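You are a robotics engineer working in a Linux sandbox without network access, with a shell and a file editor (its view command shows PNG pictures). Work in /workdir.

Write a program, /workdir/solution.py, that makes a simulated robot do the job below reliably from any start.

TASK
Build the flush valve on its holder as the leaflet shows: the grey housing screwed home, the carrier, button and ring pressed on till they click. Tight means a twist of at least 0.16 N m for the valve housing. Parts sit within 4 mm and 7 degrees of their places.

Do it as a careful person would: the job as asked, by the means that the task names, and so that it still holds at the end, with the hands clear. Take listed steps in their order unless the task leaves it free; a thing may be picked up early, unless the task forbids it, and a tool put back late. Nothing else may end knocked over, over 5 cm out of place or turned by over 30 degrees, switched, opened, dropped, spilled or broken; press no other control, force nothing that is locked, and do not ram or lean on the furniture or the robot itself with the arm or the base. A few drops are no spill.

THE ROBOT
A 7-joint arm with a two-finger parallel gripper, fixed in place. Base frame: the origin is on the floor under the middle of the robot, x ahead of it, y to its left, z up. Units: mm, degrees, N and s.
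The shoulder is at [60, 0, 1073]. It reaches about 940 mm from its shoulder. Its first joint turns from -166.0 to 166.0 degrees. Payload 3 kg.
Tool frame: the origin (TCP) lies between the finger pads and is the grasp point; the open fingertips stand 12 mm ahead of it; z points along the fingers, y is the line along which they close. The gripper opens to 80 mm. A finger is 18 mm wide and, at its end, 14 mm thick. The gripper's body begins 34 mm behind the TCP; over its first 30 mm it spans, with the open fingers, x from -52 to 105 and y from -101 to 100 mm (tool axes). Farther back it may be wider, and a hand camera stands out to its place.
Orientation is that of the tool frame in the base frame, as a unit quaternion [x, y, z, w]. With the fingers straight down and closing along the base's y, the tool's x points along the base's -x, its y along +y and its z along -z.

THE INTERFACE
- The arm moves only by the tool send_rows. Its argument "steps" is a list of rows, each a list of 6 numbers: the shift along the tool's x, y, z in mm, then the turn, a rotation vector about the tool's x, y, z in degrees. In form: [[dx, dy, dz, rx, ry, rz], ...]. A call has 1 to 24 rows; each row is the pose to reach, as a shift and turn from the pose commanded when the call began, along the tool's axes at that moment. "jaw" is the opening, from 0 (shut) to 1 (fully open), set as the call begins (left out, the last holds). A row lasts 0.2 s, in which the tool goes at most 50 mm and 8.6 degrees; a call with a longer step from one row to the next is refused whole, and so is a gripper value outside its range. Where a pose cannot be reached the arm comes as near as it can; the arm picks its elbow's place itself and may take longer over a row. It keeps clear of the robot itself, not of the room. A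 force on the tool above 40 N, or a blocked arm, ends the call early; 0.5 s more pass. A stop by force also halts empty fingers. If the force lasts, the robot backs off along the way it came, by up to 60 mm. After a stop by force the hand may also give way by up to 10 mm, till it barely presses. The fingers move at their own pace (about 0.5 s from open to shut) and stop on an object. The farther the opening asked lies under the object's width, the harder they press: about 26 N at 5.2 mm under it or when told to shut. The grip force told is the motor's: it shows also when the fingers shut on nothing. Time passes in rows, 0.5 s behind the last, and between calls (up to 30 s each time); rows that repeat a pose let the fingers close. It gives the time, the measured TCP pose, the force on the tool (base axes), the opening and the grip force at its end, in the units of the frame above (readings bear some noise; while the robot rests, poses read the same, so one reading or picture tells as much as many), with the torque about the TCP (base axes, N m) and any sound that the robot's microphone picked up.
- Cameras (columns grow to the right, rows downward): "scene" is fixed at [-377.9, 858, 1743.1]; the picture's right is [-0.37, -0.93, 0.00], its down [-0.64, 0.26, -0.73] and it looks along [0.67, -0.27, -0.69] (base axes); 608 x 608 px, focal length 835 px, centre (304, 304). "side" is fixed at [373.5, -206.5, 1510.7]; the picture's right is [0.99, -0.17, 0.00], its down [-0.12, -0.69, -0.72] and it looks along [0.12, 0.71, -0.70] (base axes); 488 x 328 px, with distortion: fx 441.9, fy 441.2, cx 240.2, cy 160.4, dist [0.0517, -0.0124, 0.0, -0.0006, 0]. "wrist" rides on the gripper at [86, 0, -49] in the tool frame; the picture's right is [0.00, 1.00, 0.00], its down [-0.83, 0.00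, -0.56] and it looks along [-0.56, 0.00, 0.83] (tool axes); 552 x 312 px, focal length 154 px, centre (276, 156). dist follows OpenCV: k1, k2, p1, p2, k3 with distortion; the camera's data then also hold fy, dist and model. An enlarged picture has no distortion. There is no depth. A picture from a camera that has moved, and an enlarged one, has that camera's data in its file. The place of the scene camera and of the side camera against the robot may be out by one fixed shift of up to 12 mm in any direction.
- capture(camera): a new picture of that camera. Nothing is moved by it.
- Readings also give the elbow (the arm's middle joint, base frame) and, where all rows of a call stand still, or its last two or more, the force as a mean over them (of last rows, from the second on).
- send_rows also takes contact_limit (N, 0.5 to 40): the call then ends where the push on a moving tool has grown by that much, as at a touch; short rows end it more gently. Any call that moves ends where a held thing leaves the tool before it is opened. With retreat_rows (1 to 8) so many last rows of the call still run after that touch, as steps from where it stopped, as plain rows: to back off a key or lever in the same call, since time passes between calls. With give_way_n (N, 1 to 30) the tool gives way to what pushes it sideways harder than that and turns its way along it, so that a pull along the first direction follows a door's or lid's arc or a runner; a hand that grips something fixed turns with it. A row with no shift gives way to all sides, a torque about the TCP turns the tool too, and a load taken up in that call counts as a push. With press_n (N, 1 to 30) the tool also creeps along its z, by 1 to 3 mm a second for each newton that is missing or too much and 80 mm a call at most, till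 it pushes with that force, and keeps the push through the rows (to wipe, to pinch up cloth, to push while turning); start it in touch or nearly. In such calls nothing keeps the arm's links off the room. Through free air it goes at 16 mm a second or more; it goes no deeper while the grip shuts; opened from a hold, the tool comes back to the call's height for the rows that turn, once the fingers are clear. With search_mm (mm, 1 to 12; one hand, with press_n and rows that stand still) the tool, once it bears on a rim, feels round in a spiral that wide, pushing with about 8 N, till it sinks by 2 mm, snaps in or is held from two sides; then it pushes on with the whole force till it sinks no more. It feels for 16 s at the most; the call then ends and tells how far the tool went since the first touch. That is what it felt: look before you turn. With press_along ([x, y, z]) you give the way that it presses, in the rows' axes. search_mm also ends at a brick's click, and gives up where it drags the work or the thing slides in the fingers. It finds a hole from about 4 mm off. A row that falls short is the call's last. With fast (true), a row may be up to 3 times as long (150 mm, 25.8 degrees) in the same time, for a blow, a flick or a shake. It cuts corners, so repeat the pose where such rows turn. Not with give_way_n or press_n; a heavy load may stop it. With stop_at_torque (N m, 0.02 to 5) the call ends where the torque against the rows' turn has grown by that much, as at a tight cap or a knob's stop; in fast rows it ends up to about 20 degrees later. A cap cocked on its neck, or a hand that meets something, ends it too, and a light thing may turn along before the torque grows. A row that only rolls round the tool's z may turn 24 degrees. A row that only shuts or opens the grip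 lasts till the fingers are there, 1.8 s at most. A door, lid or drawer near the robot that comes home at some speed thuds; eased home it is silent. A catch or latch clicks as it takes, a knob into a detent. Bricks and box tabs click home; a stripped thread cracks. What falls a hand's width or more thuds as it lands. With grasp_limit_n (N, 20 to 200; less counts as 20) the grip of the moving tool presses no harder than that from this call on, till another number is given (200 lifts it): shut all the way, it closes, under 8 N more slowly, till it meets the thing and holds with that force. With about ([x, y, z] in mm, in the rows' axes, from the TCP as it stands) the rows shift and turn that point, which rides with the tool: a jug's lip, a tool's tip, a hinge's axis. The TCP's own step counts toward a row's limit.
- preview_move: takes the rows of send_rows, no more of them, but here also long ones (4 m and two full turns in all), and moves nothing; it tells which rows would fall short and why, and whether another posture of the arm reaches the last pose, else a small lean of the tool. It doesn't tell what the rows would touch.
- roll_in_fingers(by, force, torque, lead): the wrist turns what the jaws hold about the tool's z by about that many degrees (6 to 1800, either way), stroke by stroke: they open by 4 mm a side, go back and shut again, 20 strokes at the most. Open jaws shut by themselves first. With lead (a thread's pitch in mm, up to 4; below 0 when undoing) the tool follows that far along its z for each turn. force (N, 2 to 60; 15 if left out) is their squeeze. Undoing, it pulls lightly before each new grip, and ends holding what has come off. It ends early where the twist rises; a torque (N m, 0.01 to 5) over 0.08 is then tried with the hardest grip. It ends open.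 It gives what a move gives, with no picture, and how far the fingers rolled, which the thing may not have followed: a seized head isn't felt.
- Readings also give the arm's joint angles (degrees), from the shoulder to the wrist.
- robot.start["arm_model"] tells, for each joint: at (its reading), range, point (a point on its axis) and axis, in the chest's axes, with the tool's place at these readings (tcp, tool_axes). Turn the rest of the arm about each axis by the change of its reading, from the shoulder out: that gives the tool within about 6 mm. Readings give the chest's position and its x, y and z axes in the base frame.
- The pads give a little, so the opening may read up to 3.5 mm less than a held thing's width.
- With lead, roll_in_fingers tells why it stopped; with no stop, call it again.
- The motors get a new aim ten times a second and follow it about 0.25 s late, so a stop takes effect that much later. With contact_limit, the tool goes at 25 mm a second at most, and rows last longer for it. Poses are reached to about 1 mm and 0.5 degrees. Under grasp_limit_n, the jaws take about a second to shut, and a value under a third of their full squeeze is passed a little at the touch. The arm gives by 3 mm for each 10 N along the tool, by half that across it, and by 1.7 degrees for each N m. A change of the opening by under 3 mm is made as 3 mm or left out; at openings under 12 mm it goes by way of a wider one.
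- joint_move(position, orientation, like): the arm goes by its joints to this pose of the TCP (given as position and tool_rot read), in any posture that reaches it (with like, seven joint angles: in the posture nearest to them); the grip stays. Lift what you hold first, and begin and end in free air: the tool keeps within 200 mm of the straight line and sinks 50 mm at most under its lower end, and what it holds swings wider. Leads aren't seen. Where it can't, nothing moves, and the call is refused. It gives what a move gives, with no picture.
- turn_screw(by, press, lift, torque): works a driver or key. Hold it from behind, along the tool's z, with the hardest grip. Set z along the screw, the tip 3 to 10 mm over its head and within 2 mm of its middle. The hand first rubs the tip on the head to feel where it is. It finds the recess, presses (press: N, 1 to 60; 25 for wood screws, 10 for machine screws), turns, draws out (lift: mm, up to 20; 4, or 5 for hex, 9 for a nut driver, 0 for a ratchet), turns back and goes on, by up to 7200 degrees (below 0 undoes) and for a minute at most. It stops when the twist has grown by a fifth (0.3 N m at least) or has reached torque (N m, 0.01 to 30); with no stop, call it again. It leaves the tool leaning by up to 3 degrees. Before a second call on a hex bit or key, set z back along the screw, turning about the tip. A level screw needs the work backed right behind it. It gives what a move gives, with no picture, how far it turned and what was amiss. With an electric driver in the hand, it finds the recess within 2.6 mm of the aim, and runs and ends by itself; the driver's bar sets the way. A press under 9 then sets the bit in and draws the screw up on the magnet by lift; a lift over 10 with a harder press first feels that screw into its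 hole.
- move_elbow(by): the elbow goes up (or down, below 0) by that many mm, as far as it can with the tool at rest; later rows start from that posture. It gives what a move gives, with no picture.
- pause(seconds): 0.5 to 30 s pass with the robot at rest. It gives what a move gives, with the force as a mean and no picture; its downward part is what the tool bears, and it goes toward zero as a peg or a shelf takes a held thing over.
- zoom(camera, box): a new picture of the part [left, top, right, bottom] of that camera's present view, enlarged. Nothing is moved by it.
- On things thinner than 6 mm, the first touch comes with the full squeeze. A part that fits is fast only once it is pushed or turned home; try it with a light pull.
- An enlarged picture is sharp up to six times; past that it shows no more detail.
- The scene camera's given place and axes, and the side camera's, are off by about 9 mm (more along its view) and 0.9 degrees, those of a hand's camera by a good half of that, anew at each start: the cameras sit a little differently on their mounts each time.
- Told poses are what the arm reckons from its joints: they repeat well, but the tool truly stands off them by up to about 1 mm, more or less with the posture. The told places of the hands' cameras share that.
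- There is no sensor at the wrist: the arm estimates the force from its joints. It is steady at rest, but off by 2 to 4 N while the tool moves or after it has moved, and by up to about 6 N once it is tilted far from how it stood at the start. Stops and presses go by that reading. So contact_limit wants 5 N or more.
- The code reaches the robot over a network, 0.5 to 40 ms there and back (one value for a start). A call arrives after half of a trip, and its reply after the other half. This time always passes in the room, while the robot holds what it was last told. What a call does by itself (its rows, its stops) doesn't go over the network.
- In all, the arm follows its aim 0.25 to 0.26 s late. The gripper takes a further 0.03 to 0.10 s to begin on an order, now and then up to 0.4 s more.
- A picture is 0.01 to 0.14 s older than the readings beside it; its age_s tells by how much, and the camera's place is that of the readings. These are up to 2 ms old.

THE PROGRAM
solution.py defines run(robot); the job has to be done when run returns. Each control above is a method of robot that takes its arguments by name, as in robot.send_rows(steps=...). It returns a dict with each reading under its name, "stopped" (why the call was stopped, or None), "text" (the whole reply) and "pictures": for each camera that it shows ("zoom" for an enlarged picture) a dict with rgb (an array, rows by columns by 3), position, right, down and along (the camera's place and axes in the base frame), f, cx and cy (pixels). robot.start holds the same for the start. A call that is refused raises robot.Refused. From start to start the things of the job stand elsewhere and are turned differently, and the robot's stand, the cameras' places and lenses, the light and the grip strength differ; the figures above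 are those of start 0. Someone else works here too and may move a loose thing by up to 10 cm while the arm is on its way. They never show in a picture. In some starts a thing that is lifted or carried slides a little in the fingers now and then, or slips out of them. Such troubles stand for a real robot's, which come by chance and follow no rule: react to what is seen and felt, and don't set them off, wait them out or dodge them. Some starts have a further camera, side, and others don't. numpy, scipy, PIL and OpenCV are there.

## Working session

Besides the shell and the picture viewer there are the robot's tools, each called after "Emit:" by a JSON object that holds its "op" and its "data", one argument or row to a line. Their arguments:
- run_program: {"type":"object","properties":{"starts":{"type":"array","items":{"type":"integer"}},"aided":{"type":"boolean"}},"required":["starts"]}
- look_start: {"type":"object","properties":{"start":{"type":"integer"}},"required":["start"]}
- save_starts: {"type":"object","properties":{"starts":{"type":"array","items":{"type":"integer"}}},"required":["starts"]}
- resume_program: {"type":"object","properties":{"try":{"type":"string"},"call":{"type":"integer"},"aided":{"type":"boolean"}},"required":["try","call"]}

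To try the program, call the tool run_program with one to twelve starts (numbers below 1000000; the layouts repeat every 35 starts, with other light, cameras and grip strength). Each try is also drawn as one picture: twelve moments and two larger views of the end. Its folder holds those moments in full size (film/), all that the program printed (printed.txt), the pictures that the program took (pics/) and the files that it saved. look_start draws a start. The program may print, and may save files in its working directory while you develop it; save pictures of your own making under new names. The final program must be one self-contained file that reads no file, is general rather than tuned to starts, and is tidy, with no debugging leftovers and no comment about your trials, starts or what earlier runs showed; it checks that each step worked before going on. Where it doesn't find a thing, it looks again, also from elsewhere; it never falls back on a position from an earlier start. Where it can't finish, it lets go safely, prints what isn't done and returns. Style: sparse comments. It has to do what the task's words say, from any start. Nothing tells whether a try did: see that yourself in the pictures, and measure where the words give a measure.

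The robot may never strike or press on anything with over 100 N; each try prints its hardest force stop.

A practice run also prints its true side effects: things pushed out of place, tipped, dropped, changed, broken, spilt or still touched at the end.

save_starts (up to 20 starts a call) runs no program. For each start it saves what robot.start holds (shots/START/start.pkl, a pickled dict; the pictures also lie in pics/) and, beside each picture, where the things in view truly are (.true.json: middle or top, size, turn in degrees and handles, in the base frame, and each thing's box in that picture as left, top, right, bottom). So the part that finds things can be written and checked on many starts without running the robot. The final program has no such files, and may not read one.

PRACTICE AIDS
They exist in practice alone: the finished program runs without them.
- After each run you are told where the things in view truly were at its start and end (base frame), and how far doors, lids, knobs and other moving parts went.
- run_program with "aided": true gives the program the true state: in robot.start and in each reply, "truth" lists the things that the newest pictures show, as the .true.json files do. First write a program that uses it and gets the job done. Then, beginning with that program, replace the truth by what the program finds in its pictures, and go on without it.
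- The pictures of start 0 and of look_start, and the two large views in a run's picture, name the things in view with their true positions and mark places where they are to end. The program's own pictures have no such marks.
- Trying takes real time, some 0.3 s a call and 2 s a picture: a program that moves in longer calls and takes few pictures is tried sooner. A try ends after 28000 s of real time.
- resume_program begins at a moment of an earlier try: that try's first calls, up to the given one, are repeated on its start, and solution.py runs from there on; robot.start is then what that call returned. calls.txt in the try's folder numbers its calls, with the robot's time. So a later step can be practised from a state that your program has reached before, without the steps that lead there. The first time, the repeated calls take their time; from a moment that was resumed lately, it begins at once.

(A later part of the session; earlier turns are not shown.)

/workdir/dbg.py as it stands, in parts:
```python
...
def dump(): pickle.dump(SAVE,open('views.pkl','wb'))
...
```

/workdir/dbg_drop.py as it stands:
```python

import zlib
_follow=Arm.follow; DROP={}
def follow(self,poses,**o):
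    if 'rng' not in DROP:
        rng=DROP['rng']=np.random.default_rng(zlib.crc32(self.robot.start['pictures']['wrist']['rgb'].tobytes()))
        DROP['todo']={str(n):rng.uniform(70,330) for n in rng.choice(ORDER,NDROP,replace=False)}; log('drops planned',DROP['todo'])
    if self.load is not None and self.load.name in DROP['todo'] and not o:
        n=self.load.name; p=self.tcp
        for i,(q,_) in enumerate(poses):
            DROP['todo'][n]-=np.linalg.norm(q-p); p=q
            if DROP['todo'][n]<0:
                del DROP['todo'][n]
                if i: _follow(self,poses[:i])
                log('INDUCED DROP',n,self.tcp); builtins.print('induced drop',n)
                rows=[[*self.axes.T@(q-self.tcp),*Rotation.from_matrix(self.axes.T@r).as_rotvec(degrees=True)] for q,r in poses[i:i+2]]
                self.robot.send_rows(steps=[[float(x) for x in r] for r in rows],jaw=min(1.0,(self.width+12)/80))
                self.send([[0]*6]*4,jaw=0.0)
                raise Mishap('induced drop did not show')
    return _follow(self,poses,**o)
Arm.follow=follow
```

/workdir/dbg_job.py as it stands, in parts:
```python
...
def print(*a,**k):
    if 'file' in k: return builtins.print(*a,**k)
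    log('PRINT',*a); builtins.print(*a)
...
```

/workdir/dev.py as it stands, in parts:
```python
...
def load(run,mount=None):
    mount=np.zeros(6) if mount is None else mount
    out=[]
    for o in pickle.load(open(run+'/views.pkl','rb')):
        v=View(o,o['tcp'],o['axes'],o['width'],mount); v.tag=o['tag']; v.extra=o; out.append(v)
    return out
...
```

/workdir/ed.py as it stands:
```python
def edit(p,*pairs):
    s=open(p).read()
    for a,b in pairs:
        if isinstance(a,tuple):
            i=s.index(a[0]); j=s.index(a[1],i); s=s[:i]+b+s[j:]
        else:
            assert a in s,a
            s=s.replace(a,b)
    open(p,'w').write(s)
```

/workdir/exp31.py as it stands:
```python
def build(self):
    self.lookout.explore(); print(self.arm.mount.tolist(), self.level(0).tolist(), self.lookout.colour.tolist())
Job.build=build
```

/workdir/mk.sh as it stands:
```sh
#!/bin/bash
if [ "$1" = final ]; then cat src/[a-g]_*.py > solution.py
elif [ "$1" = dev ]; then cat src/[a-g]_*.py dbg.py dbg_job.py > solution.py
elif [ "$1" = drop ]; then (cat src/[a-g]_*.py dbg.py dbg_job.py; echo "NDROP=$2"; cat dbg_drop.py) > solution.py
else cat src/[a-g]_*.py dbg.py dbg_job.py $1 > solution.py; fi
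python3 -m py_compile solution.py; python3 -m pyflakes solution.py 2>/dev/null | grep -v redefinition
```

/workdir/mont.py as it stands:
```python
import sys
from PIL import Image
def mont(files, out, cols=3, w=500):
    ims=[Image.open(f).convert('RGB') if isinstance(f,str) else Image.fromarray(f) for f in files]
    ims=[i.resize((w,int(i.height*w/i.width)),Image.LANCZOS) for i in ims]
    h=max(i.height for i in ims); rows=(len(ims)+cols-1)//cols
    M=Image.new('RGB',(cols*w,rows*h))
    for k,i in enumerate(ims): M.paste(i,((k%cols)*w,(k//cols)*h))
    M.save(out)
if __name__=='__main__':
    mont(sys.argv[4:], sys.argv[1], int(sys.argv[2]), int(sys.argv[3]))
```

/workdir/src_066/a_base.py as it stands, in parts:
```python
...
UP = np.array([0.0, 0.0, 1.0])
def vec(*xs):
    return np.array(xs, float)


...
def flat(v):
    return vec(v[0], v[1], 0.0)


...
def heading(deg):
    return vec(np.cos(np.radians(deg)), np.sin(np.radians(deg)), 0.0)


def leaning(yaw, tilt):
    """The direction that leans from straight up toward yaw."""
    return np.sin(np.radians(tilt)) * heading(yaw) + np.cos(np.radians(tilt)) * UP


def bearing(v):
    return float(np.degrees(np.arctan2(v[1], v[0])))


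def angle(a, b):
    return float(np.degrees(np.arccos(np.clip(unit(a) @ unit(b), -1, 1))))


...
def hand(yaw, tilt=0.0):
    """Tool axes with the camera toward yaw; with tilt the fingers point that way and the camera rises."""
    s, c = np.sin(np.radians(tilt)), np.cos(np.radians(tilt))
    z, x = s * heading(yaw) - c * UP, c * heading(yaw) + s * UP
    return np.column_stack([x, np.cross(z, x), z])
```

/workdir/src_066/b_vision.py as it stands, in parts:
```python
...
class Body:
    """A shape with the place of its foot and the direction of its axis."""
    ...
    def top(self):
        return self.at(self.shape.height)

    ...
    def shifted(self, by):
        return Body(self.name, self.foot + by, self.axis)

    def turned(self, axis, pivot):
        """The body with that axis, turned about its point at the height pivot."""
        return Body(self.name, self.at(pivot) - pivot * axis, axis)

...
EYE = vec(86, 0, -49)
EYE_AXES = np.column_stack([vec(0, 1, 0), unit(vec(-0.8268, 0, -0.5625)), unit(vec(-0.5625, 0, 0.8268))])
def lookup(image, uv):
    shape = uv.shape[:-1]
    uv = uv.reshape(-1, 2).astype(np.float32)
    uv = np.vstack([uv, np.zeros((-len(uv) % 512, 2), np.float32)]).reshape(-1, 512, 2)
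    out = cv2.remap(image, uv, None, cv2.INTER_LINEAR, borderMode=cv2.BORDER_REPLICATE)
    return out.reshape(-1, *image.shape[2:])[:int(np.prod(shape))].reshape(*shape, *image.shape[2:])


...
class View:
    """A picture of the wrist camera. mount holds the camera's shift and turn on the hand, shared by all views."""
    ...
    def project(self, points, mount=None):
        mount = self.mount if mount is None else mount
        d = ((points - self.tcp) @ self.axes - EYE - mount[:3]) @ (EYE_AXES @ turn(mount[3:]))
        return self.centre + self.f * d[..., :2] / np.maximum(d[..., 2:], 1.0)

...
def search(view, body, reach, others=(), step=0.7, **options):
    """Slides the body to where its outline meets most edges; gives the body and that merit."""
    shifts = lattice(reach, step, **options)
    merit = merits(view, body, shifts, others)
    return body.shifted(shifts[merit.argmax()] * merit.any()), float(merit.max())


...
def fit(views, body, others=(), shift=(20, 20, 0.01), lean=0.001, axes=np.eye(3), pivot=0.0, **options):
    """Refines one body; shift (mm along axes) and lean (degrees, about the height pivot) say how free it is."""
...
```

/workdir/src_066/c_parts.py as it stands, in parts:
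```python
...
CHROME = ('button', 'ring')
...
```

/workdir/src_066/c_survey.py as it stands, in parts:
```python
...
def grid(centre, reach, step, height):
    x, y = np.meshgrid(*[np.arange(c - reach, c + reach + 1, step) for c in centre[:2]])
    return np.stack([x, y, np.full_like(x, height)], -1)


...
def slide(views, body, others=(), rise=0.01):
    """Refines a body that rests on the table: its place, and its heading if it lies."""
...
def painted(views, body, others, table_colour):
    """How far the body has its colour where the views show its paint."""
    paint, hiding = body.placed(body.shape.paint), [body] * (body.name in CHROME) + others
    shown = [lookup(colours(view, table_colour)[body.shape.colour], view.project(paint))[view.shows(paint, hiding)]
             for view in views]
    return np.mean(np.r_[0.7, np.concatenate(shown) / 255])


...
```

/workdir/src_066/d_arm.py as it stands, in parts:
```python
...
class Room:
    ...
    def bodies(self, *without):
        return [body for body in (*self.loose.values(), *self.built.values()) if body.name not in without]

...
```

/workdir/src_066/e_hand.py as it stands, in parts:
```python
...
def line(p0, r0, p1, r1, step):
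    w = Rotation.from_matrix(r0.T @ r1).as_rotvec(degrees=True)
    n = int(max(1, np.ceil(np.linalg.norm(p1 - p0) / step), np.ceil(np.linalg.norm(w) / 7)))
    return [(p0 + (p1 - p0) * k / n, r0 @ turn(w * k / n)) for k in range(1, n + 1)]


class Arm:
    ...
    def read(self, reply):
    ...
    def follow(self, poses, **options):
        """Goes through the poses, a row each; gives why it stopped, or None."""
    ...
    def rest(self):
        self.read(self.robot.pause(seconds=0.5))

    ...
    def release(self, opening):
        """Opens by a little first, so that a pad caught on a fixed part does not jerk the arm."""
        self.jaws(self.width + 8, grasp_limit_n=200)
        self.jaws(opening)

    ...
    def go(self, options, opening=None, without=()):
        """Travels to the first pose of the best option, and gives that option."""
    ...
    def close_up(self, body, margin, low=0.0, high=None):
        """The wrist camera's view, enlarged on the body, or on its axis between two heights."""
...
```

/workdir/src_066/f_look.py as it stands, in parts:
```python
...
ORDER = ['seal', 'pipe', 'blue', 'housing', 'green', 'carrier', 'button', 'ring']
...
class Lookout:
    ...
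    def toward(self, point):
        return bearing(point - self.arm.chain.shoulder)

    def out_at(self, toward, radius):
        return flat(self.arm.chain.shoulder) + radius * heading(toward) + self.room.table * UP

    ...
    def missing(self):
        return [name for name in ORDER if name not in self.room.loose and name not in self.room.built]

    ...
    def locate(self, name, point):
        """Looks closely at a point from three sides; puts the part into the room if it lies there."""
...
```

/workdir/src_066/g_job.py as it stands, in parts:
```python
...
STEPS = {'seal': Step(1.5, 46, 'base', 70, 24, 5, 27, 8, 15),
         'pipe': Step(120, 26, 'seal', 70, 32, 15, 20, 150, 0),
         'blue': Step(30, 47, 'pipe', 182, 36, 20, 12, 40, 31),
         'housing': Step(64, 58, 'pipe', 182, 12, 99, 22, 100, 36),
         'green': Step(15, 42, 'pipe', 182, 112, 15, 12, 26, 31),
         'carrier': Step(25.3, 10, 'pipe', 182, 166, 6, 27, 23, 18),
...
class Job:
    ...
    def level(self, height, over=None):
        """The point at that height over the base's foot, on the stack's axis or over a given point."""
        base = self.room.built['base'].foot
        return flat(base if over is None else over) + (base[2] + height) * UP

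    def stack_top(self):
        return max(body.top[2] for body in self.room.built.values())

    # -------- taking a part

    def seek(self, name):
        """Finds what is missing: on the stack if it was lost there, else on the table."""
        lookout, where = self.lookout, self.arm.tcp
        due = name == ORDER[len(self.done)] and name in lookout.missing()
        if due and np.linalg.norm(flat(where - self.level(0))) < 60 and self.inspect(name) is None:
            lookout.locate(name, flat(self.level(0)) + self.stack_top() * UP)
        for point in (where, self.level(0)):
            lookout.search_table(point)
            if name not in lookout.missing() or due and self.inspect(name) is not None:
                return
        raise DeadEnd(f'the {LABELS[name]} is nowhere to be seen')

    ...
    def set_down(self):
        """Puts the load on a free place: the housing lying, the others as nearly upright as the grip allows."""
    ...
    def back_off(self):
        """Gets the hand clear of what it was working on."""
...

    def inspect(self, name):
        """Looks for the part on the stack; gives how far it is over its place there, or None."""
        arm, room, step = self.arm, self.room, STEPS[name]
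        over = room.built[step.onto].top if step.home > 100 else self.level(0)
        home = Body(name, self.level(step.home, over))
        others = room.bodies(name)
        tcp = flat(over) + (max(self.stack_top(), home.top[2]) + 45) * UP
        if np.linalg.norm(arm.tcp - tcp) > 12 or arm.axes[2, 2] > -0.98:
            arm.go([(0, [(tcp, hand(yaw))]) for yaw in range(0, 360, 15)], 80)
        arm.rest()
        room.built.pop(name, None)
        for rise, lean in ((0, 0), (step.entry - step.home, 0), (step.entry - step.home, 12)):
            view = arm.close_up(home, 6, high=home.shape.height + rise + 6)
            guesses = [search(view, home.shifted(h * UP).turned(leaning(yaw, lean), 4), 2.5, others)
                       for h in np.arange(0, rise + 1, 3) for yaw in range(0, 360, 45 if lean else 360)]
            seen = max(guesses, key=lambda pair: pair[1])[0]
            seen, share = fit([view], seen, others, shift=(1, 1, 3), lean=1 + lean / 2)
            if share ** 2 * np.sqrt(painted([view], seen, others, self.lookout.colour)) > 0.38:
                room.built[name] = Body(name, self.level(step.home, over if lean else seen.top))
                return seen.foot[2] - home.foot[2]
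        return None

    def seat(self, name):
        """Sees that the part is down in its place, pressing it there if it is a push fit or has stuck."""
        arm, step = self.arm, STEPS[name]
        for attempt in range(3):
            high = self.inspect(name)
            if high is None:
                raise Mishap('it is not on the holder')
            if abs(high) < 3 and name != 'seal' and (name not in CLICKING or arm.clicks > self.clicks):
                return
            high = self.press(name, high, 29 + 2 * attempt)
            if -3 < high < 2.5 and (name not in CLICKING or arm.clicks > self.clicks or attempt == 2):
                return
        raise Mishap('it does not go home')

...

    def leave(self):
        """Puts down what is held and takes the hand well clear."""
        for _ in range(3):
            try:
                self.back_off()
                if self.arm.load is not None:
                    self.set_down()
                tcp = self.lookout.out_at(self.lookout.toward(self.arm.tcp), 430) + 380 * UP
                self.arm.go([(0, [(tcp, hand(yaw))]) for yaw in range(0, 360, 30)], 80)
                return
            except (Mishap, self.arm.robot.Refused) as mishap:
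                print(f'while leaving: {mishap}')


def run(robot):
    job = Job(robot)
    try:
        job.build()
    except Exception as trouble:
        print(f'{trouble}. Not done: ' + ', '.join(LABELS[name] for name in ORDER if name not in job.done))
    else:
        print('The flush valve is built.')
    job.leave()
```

```bash
cd /workdir; cat > t29.py <<'E'
from dev import *
import re,os
from multiprocessing import Pool
def one(run):
    log=open(run+'/log.txt').read()
    m=re.search(r'explore mount \[.*?\] base \[(.*?)\]',log)
    if not m or 'The flush valve is built' not in log: return []
    base=vec(*map(float,m.group(1).split())); raw=pickle.load(open(run+'/views.pkl','rb'))
    mk=lambda o,mt=None: View(o,o['tcp'],o['axes'],o['width'],o['mount'] if mt is None else mt)
    pano=mk([o for o in raw if o['tag']=='pano'][0]); c=vec(60,0,740)+620*heading(bearing(pano.tcp-vec(60,0,0)))
    colour=np.median(lookup(pano.log,pano.project(grid(c,150,8,c[2]).reshape(-1,3))),0); out=[]
    for k,name in enumerate(ORDER):
        own=[o for o in raw if o['tag']==name+':inspect']
        prev=[o for o in raw if k and o['tag']==ORDER[k-1]+':inspect']
        others=[Body('base',base)]+[Body(n,base+STEPS[n].home*UP) for n in ORDER[:k]]; step=STEPS[name]
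        for label,os_ in ((1,own[-1:]),(0,prev[-1:])):
            for o in os_:
                view=mk(o); home=Body(name,flat(o['foot'])+(base[2]+step.home)*UP); res=[]
                for rise,lean in ((0,0),(step.entry-step.home,0),(step.entry-step.home,12))[:1 if label else 3]:
                    if rise>20 and lean: continue
                    guesses=[search(view,home.shifted(h*UP).turned(leaning(yaw,lean),4),2.5,others) for h in np.arange(0,rise+1,3) for yaw in range(0,360,45 if lean else 360)]
                    seen=max(guesses,key=lambda p:p[1])[0]; seen,share=fit([view],seen,others,shift=(1,1,3),lean=1+lean/2)
                    res.append((share,painted([view],seen,others,colour)))
                out+=[(name,label,run[5:],*r) for r in res]
    return out
if __name__=='__main__':
    runs=[os.path.dirname(f) for f in sorted(glob.glob('runs/0[3-6]*/views.pkl'))]; print(len(runs))
    res=sum(Pool(2).map(one,runs,chunksize=1),[]); pickle.dump(res,open('v/insp.pkl','wb'))
    for name in ORDER:
        for label in (1,0):
            r=[x for x in res if x[0]==name and x[1]==label]
            if not r: continue
            s=lambda x:x[3]**2*x[4]**.5; r.sort(key=s,reverse=not label)
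            print(name,label,len(r),'by score',[(round(x[3],2),round(float(x[4]),2)) for x in r[:5]],'share extreme',sorted(round(x[3],2) for x in r)[::1 if label else -1][:4])
E
time python3 t29.py
```

```text
81
seal 1 70 by score [(0.44, 0.67), (0.87, 0.98), (0.89, 0.98), (0.89, 0.98), (0.89, 0.98)] share extreme [0.44, 0.87, 0.89, 0.89]
pipe 1 70 by score [(0.97, 0.34), (0.98, 0.35), (0.99, 0.34), (0.98, 0.37), (0.97, 0.38)] share extreme [0.92, 0.92, 0.94, 0.95]
pipe 0 140 by score [(0.75, 0.12), (0.75, 0.12), (0.73, 0.12), (0.73, 0.12), (0.73, 0.12)] share extreme [0.87, 0.87, 0.85, 0.85]
blue 1 70 by score [(0.96, 0.65), (0.93, 0.74), (0.97, 0.64), (0.94, 0.75), (0.97, 0.66)] share extreme [0.89, 0.9, 0.91, 0.92]
blue 0 140 by score [(0.76, 0.03), (0.76, 0.03), (0.73, 0.03), (0.73, 0.03), (0.68, 0.03)] share extreme [0.76, 0.76, 0.73, 0.73]
housing 1 14 by score [(0.38, 0.24), (0.37, 0.28), (0.35, 0.39), (0.43, 0.28), (0.51, 0.17)] share extreme [0.35, 0.37, 0.38, 0.42]
housing 0 140 by score [(1.0, 0.7), (1.0, 0.7), (1.0, 0.7), (1.0, 0.7), (0.91, 0.7)] share extreme [1.0, 1.0, 1.0, 1.0]
green 1 70 by score [(0.89, 0.79), (0.98, 0.6), (0.95, 0.71), (0.91, 0.85), (0.95, 0.74)] share extreme [0.89, 0.91, 0.92, 0.93]
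green 0 28 by score [(0.52, 0.23), (0.43, 0.1), (0.54, 0.04), (0.54, 0.03), (0.52, 0.03)] share extreme [0.54, 0.54, 0.52, 0.52]
carrier 1 70 by score [(0.86, 0.98), (0.88, 0.98), (0.89, 0.98), (0.89, 0.98), (0.9, 0.98)] share extreme [0.86, 0.88, 0.89, 0.89]
carrier 0 210 by score [(0.75, 0.7), (0.73, 0.7), (0.73, 0.7), (0.7, 0.7), (0.7, 0.7)] share extreme [0.75, 0.73, 0.73, 0.73]
button 1 70 by score [(0.99, 0.29), (0.99, 0.39), (0.9, 0.97), (0.91, 0.97), (0.93, 0.97)] share extreme [0.9, 0.91, 0.93, 0.93]
button 0 210 by score [(0.81, 0.08), (0.79, 0.08), (0.79, 0.08), (0.79, 0.08), (0.73, 0.08)] share extreme [0.81, 0.79, 0.79, 0.79]
ring 1 70 by score [(0.97, 0.79), (0.93, 0.98), (0.94, 0.98), (0.94, 0.98), (0.94, 0.98)] share extreme [0.93, 0.94, 0.94, 0.94]
ring 0 210 by score [(0.75, 0.04), (0.73, 0.03), (0.69, 0.04), (0.57, 0.08), (0.7, 0.03)] share extreme [0.75, 0.73, 0.7, 0.69]
real	1m14.816s
user	2m18.792s
sys	0m3.440s
```

```bash
cd /workdir; python3 - <<'E'
from ed import edit
edit('src/g_job.py',
(("    def seek(self, name):","        for point in (where"),'''    def seek(self, name):
        """Finds what is missing: on the stack if it was lost there, else on the table."""
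        room, lookout, where = self.room, self.lookout, self.arm.tcp
        due = name == ORDER[len(self.done)] and name in lookout.missing()
        if due and np.linalg.norm(flat(where - self.level(0))) < 60 and self.inspect(name) is None:
            if lookout.locate(name, flat(self.level(0)) + self.stack_top() * UP) and self.is_on(room.loose[name]):
                room.built[name] = room.loose.pop(name)
'''),
("""    def stack_top(self):
        return max(body.top[2] for body in self.room.built.values())
""",'''    def stack_top(self):
        return max(body.top[2] for body in self.room.built.values())

    def is_on(self, body):
        """Whether the part is so far down on the stack that lifting it might pull others off."""
        step = STEPS[body.name]
        off = body.foot - self.level(step.entry - step.bite)
        return body.axis[2] > 0.97 and off[2] < 0 and np.linalg.norm(off[:2]) < 6
'''),
(("    def inspect(self, name):","    def seat(self, name):"),'''    def inspect(self, name):
        """Looks for the part on the stack, from two sides if need be; gives how far it is over its place, or None."""
        arm, room, step = self.arm, self.room, STEPS[name]
        over = room.built[step.onto].top if step.home > 100 else self.level(0)
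        home = Body(name, self.level(step.home, over))
        tcp = flat(over) + (max(self.stack_top(), home.top[2]) + 45) * UP
        for aside in (0, 60):
            if aside or np.linalg.norm(arm.tcp - tcp) > 12 or arm.axes[2, 2] > -0.98:
                yaws = [yaw for yaw in range(0, 360, 15) if angle(heading(yaw), arm.axes[:, 0]) >= aside]
                arm.go([(0, [(tcp, hand(yaw))]) for yaw in yaws], 80)
            arm.rest()
            for rise, lean in ((0, 0), (step.entry - step.home, 0), (step.entry - step.home, 12)):
                seen = self.make_out(home, rise, lean)
                if seen is not None:
                    room.built[name] = Body(name, self.level(step.home, over if lean else seen.top))
                    return seen.foot[2] - home.foot[2]
        room.built.pop(name, None)
        return None

    def make_out(self, home, rise, lean):
        """The part as a close look shows it, up to rise over its place and leaning so far; or None."""
        view, others = self.arm.close_up(home, 6, high=home.shape.height + rise + 6), self.room.bodies(home.name)
        guesses = [search(view, home.shifted(h * UP).turned(leaning(yaw, lean), 4), 2.5, others)
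                   for h in np.arange(0, rise + 1, 3) for yaw in range(0, 360, 45 if lean else 360)]
        seen = max(guesses, key=lambda pair: pair[1])[0]
        seen, share = fit([view], seen, others, shift=(1, 1, 3), lean=1 + lean / 2)
        sharp = home.name in CHROME and share > 0.88    # glare can wash out the paint
        return seen if sharp or share ** 2 * np.sqrt(painted([view], seen, others, self.lookout.colour)) > 0.38 else None

'''),
(("    def leave(self):","def run(robot):"),'''    def leave(self):
        """Puts down what is held, if need be right where it is, and takes the hand well clear."""
        arm = self.arm
        for attempt in range(4):
            try:
                if attempt > 1 and arm.load is not None:
                    arm.follow(line(arm.tcp, arm.axes, flat(arm.tcp) + self.room.table * UP, arm.axes, 4), contact_limit=6)
                    arm.release(min(arm.width + 24, 80))
                self.back_off()
                if arm.load is not None:
                    self.set_down()
                tcp = self.lookout.out_at(self.lookout.toward(arm.tcp), 430) + 380 * UP
                arm.go([(0, [(tcp, hand(yaw))]) for yaw in range(0, 360, 30)], 80)
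                return
            except (Mishap, arm.robot.Refused) as mishap:
                print(f'while leaving: {mishap}')


'''))
E
awk 'length>125' src/*.py; grep -n -A14 "def seek" src/g_job.py
python3 - <<'E'
import cv2,numpy as np,glob
fs=sorted(glob.glob('/workdir/runs/067_start413/pics/*_zoom.png'),key=lambda f:int(f.split('/')[-1].split('_')[0]))[-24:]
ims=[]
for f in fs:
    im=cv2.resize(cv2.imread(f),(276,156)); cv2.putText(im,f.split('/')[-1][:4],(4,18),0,.6,(0,255,255),2); ims.append(im)
cv2.imwrite('/workdir/v/a.png',np.vstack([np.hstack(ims[k:k+4]) for k in range(0,24,4)]))
E
```

```text
182:    def seek(self, name):
183-        """Finds what is missing: on the stack if it was lost there, else on the table."""
184-        room, lookout, where = self.room, self.lookout, self.arm.tcp
185-        due = name == ORDER[len(self.done)] and name in lookout.missing()
186-        if due and np.linalg.norm(flat(where - self.level(0))) < 60 and self.inspect(name) is None:
187-            if lookout.locate(name, flat(self.level(0)) + self.stack_top() * UP) and self.is_on(room.loose[name]):
188-                room.built[name] = room.loose.pop(name)
189-        for point in (where, self.level(0)):
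190-            lookout.search_table(point)
191-            if name not in lookout.missing() or due and self.inspect(name) is not None:
192-                return
193-        raise DeadEnd(f'the {LABELS[name]} is nowhere to be seen')
194-
195-    def grasps(self, name):
196-        if name not in self.room.loose:
```

View /workdir/v/a.png

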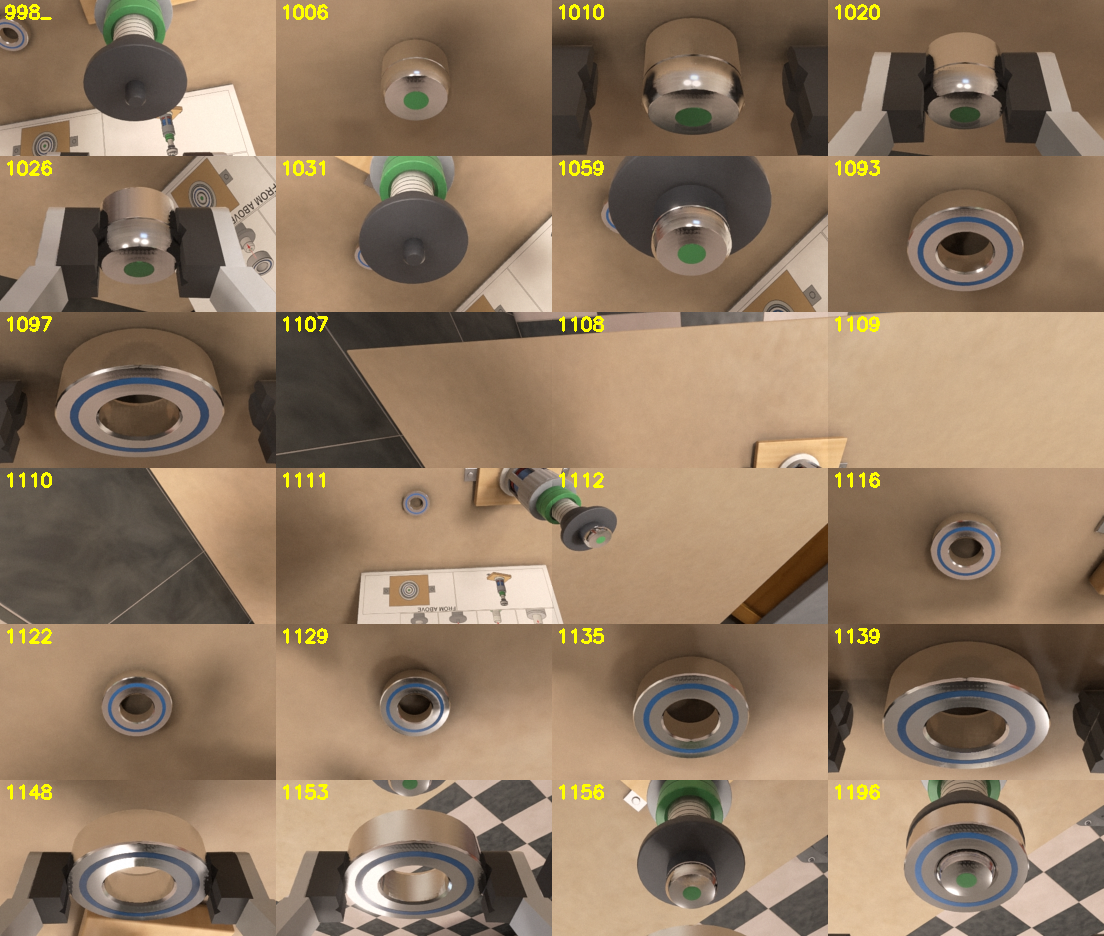

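```bash
cd /workdir; grep -H "\] sight" runs/0[3-6]*/log.txt | awk '{print $NF, $5, $1}' | sed 's#runs/##; s#/log.txt.*##' | sort -n | head -24 | tr '\n' ';'; echo; grep -h "\] sight" runs/0[3-6]*/log.txt | wc -l; grep -h "explore mount" runs/0[3-6]*/log.txt | sed -E 's/.*base \[[ 0-9.-]+ ([0-9.]+) *\].*/\1/' | sort -n | awk '{a[NR]=$1} END{print a[1],a[2],a[3],a[int(NR/2)],a[NR-2],a[NR-1],a[NR]}'; ./mk.sh exp31.py
```

```text
0.59 housing 042_start141;0.62 housing 032_start117;0.62 housing 042_start141;0.62 housing 045_start176;0.63 housing 032_start110;0.64 housing 042_start145;0.64 housing 046_start187;0.65 carrier 031_start89;0.65 housing 030_start71;0.65 housing 046_start187;0.66 housing 045_start176;0.68 housing 030_start75;0.69 housing 032_start110;0.69 housing 032_start117;0.69 housing 065_start211;0.7 carrier 047_start196;0.7 housing 030_start75;0.7 housing 042_start145;0.71 housing 040_start128;0.71 housing 045_start187;0.72 housing 030_start71;0.72 housing 031_start89;0.72 housing 040_start128;0.74 carrier 046_start184;
1517
756.61 757.08 757.24 758.05 758.83 758.95 759.03
```

Emit:
{"op": "run_program", "data": {
  "starts": [413],
  "aided": true
}}

```text
start 413: the program ran to its end; ended at 247 s after 174 calls; force stops 0; side effects: none; picture: runs/070_start413/film.png
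truly, at the start (base frame, mm): valve seal middle [238.0, 797.0, 744.0], turned -174.0 degrees; overflow pipe middle [514.0, 737.0, 815.0], turned 80.0 degrees; large float middle [308.0, 610.0, 760.0], turned 116.0 degrees; small float middle [532.0, 317.0, 753.0], turned 93.0 degrees; valve housing middle [790.0, 364.0, 769.0], turned -38.0 degrees; button carrier middle [304.0, 755.0, 757.0], turned -51.0 degrees; half flush button middle [402.0, 483.0, 749.0], turned -157.0 degrees; full flush ring middle [598.0, 486.0, 746.0], turned 36.0 degrees
truly, at the end (base frame, mm): valve seal middle [238.0, 797.0, 744.0], turned -174.0 degrees; overflow pipe middle [514.0, 737.0, 815.0], turned 80.0 degrees; large float middle [308.0, 610.0, 760.0], turned 116.0 degrees; small float middle [532.0, 317.0, 753.0], turned 93.0 degrees; valve housing middle [790.0, 364.0, 769.0], turned -38.0 degrees; button carrier middle [304.0, 755.0, 757.0], turned -51.0 degrees; half flush button middle [402.0, 483.0, 749.0], turned -157.0 degrees; full flush ring middle [598.0, 486.0, 746.0], turned 36.0 degrees
[4.334935726068283, -3.8659289558320333, 4.258922005856997, 0.4143373976676581, -0.08794650191140456, -0.07138952818930529] [438.16165725931734, 580.2364264868515, 758.8900285402516] [5.326624870300293, 5.144466876983643, 4.940786361694336]
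The flush valve is built.
```

```bash
cd /workdir; cat > t30.py <<'E'
from dev import *
mount=vec(4.3349,-3.8659,4.2589,0.4143,-0.0879,-0.0714)
def pic(i,width=74):
    p=json.load(open(f'runs/067_start413/pics/{i}_zoom.json')); p['rgb']=cv2.imread(f'runs/067_start413/pics/{i}_zoom.png')[...,::-1].copy()
    axes=Rotation.from_matrix(np.column_stack([p['right'],p['down'],p['along']])@EYE_AXES.T).as_matrix()
    return View(p,vec(*p['position'])-axes@EYE,axes,width,mount)
for z in (739,740,740.9,742,743):
    b=Body('ring',vec(598,486,z)); out=[]
    for i,reach in ((1093,12),(1097,4)):
        v=pic(i); b,share=slide([v],search(v,b,reach)[0]); out.append((b.foot.round(1).tolist(),round(share,2)))
    print(z,out)
E
python3 t30.py; grep -E "locate|explore|search|PRINT" runs/070_start413/log.txt | cut -c1-330
```

```text
739 [([600.3, 485.2, 739.0], 0.62), ([601.0, 482.8, 739.0], 0.59)]
740 [([599.5, 485.3, 740.0], 0.98), ([599.7, 484.8, 740.0], 0.82)]
740.9 [([598.7, 485.7, 740.9], 0.98), ([598.5, 485.6, 740.9], 1.0)]
742 [([597.7, 486.3, 742.0], 1.0), ([596.7, 486.7, 742.0], 1.0)]
743 [([596.7, 486.9, 743.0], 0.98), ([595.4, 488.1, 743.0], 0.66)]
[103s 80r #88] locate pipe [513.78 737.37 815.78] False (3, 0.24, array([520.74, 721.86, 825.48]), array([ 0.14, -0.13,  0.98]))
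[143s 107r #107] locate pipe [508.8  735.   755.48] False (3, 0.27, array([511.93, 746.24, 828.12]), array([-0.05,  0.17,  0.98]))
[200s 145r #142] locate pipe [508.8  751.   755.48] True (3, 0.75, array([513.23, 737.14, 815.1 ]), array([ 0., -0.,  1.]))
[200s 145r #142] search_table [] {'housing': ([791.0, 364.0, 770.0], [-0.6, -0.8, 0.0])}
[238s 162r #169] explore mount [ 4.33 -3.87  4.26  0.41 -0.09 -0.07] base [438.16 580.24 758.89] {'blue': [308.0, 611.0], 'green': [533.0, 316.0], 'seal': [239.0, 797.0], 'housing': [791.0, 364.0], 'carrier': [304.0, 756.0], 'ring': [599.0, 485.0], 'button': [402.0, 484.0], 'pipe': [513.0, 737.0]}
[238s 162r #169] PRINT [4.334935726068283, -3.8659289558320333, 4.258922005856997, 0.4143373976676581, -0.08794650191140456, -0.07138952818930529] [438.16165725931734, 580.2364264868515, 758.8900285402516] [5.326624870300293, 5.144466876983643, 4.940786361694336]
[238s 162r #169] PRINT The flush valve is built.
```

```bash
cd /workdir; cat >> t30.py <<'E'
for i in (1006,1010,1093,1097,1135,1139): print(i,pic(i).tcp,pic(i).axes[:,2])
import os
fs=sorted(glob.glob('runs/067_start413/pics/*_zoom.png'),key=lambda f:int(f.split('/')[-1].split('_')[0]))[:120]
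ims=[]
for f in fs:
    im=cv2.resize(cv2.imread(f),(138,78)); cv2.putText(im,f.split('/')[-1][:3],(2,12),0,.4,(0,255,255),1); ims.append(im)
cv2.imwrite('v/a.png',np.vstack([np.hstack(ims[k:k+10]) for k in range(0,120,10)]))
E
python3 t30.py | tail -6
```

```text
1006 [725.81 201.07 800.93] [ 0.  0. -1.]
1010 [725.45 200.53 756.35] [ 0.   -0.01 -1.  ]
1093 [597.81 487.16 801.12] [ 0.01  0.   -1.  ]
1097 [598.68 485.63 756.22] [-0.  0. -1.]
1135 [597.92 485.95 800.66] [-0. -0. -1.]
1139 [598.68 486.37 755.53] [ 0.01 -0.   -1.  ]
```

View /workdir/v/a.png

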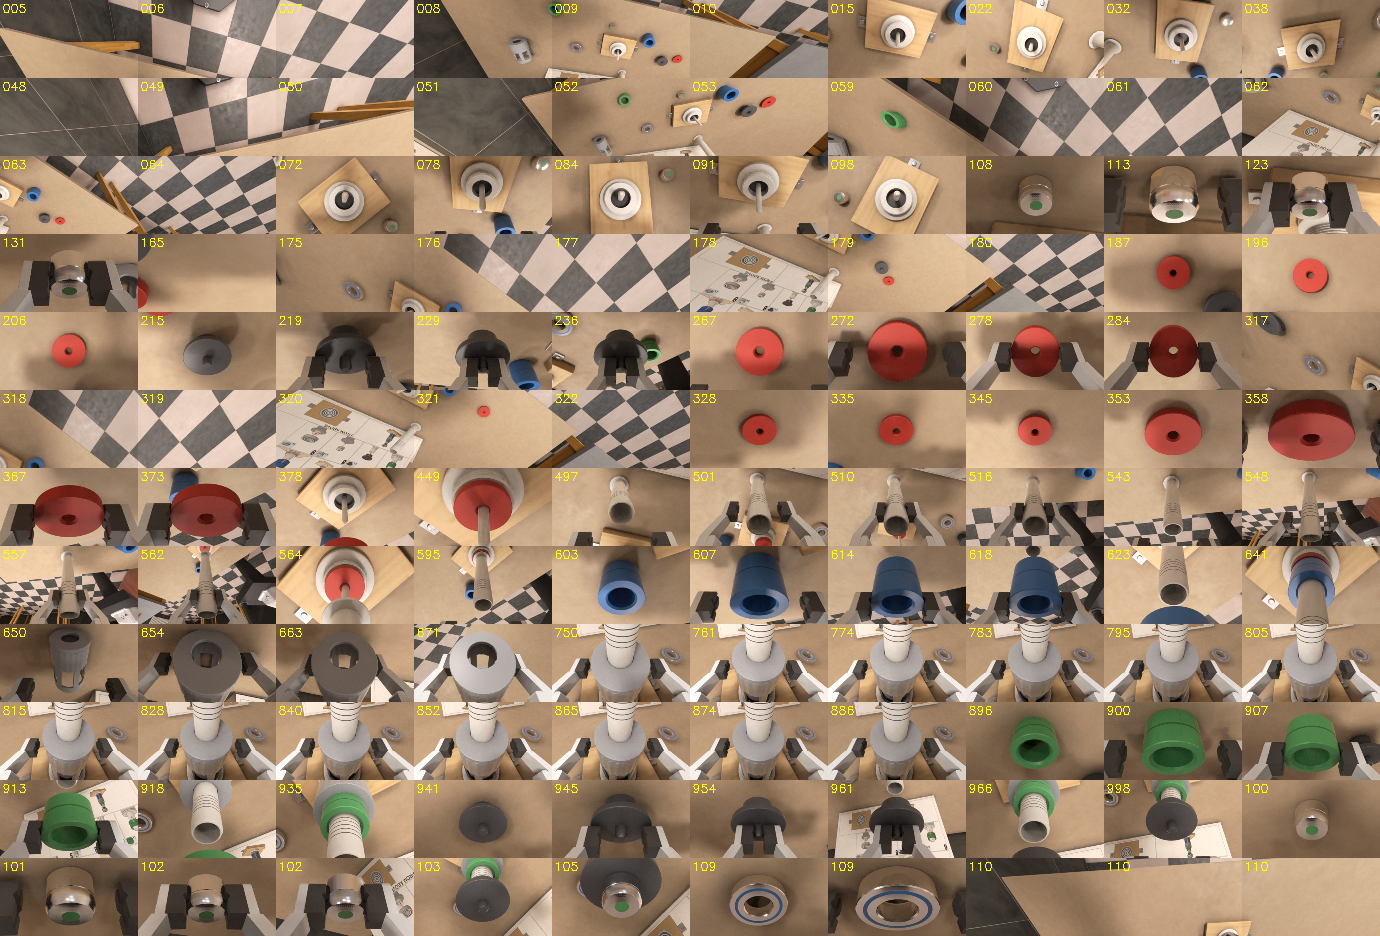

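```bash
cd /workdir; ls; cat mk.sh; wc -l src/*.py
```

```text
__pycache__
dbg.py
dbg_drop.py
dbg_job.py
dbg_res.py
dev.py
ed.py
exp1.py
exp10.py
exp11.py
exp12.py
exp2.py
exp20.py
exp21.py
exp3.py
exp30.py
exp31.py
exp4.py
exp5.py
exp6.py
exp7.py
exp8.py
exp9.py
exp_common.py
final_v1.py
final_v2.py
final_v3.py
final_v4.py
lib0.py
mk.sh
mkresume.py
mont.py
pics
probe_neg.py
probe_pos.py
probe_x.py
runs
shots
showv.py
solution.py
src
src_020
src_029
src_047
src_064
src_066
start0
t1.py
t10.py
t11.py
t12.py
t13.py
t14.py
t15.py
t16.py
t17.py
t18.py
t19.py
t2.py
t20.py
t21.py
t22.py
t23.py
t24.py
t25.py
t26.py
t27.py
t28.py
t29.py
t3.py
t30.py
t4.py
t5.py
t6.py
t7.py
t8.py
t9.py
t_cal0.py
t_geo.py
truth20.pkl
v
#!/bin/bash
if [ "$1" = final ]; then cat src/[a-g]_*.py > solution.py
elif [ "$1" = dev ]; then cat src/[a-g]_*.py dbg.py dbg_job.py > solution.py
elif [ "$1" = drop ]; then (cat src/[a-g]_*.py dbg.py dbg_job.py; echo "NDROP=$2"; cat dbg_drop.py) > solution.py
else cat src/[a-g]_*.py dbg.py dbg_job.py $1 > solution.py; fi
python3 -m py_compile solution.py; python3 -m pyflakes solution.py 2>/dev/null | grep -v redefinition
   64 src/a_base.py
  301 src/b_vision.py
   38 src/c_parts.py
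  297 src/c_survey.py
  148 src/d_arm.py
  202 src/e_hand.py
  230 src/f_look.py
  591 src/g_job.py
 1871 total
```

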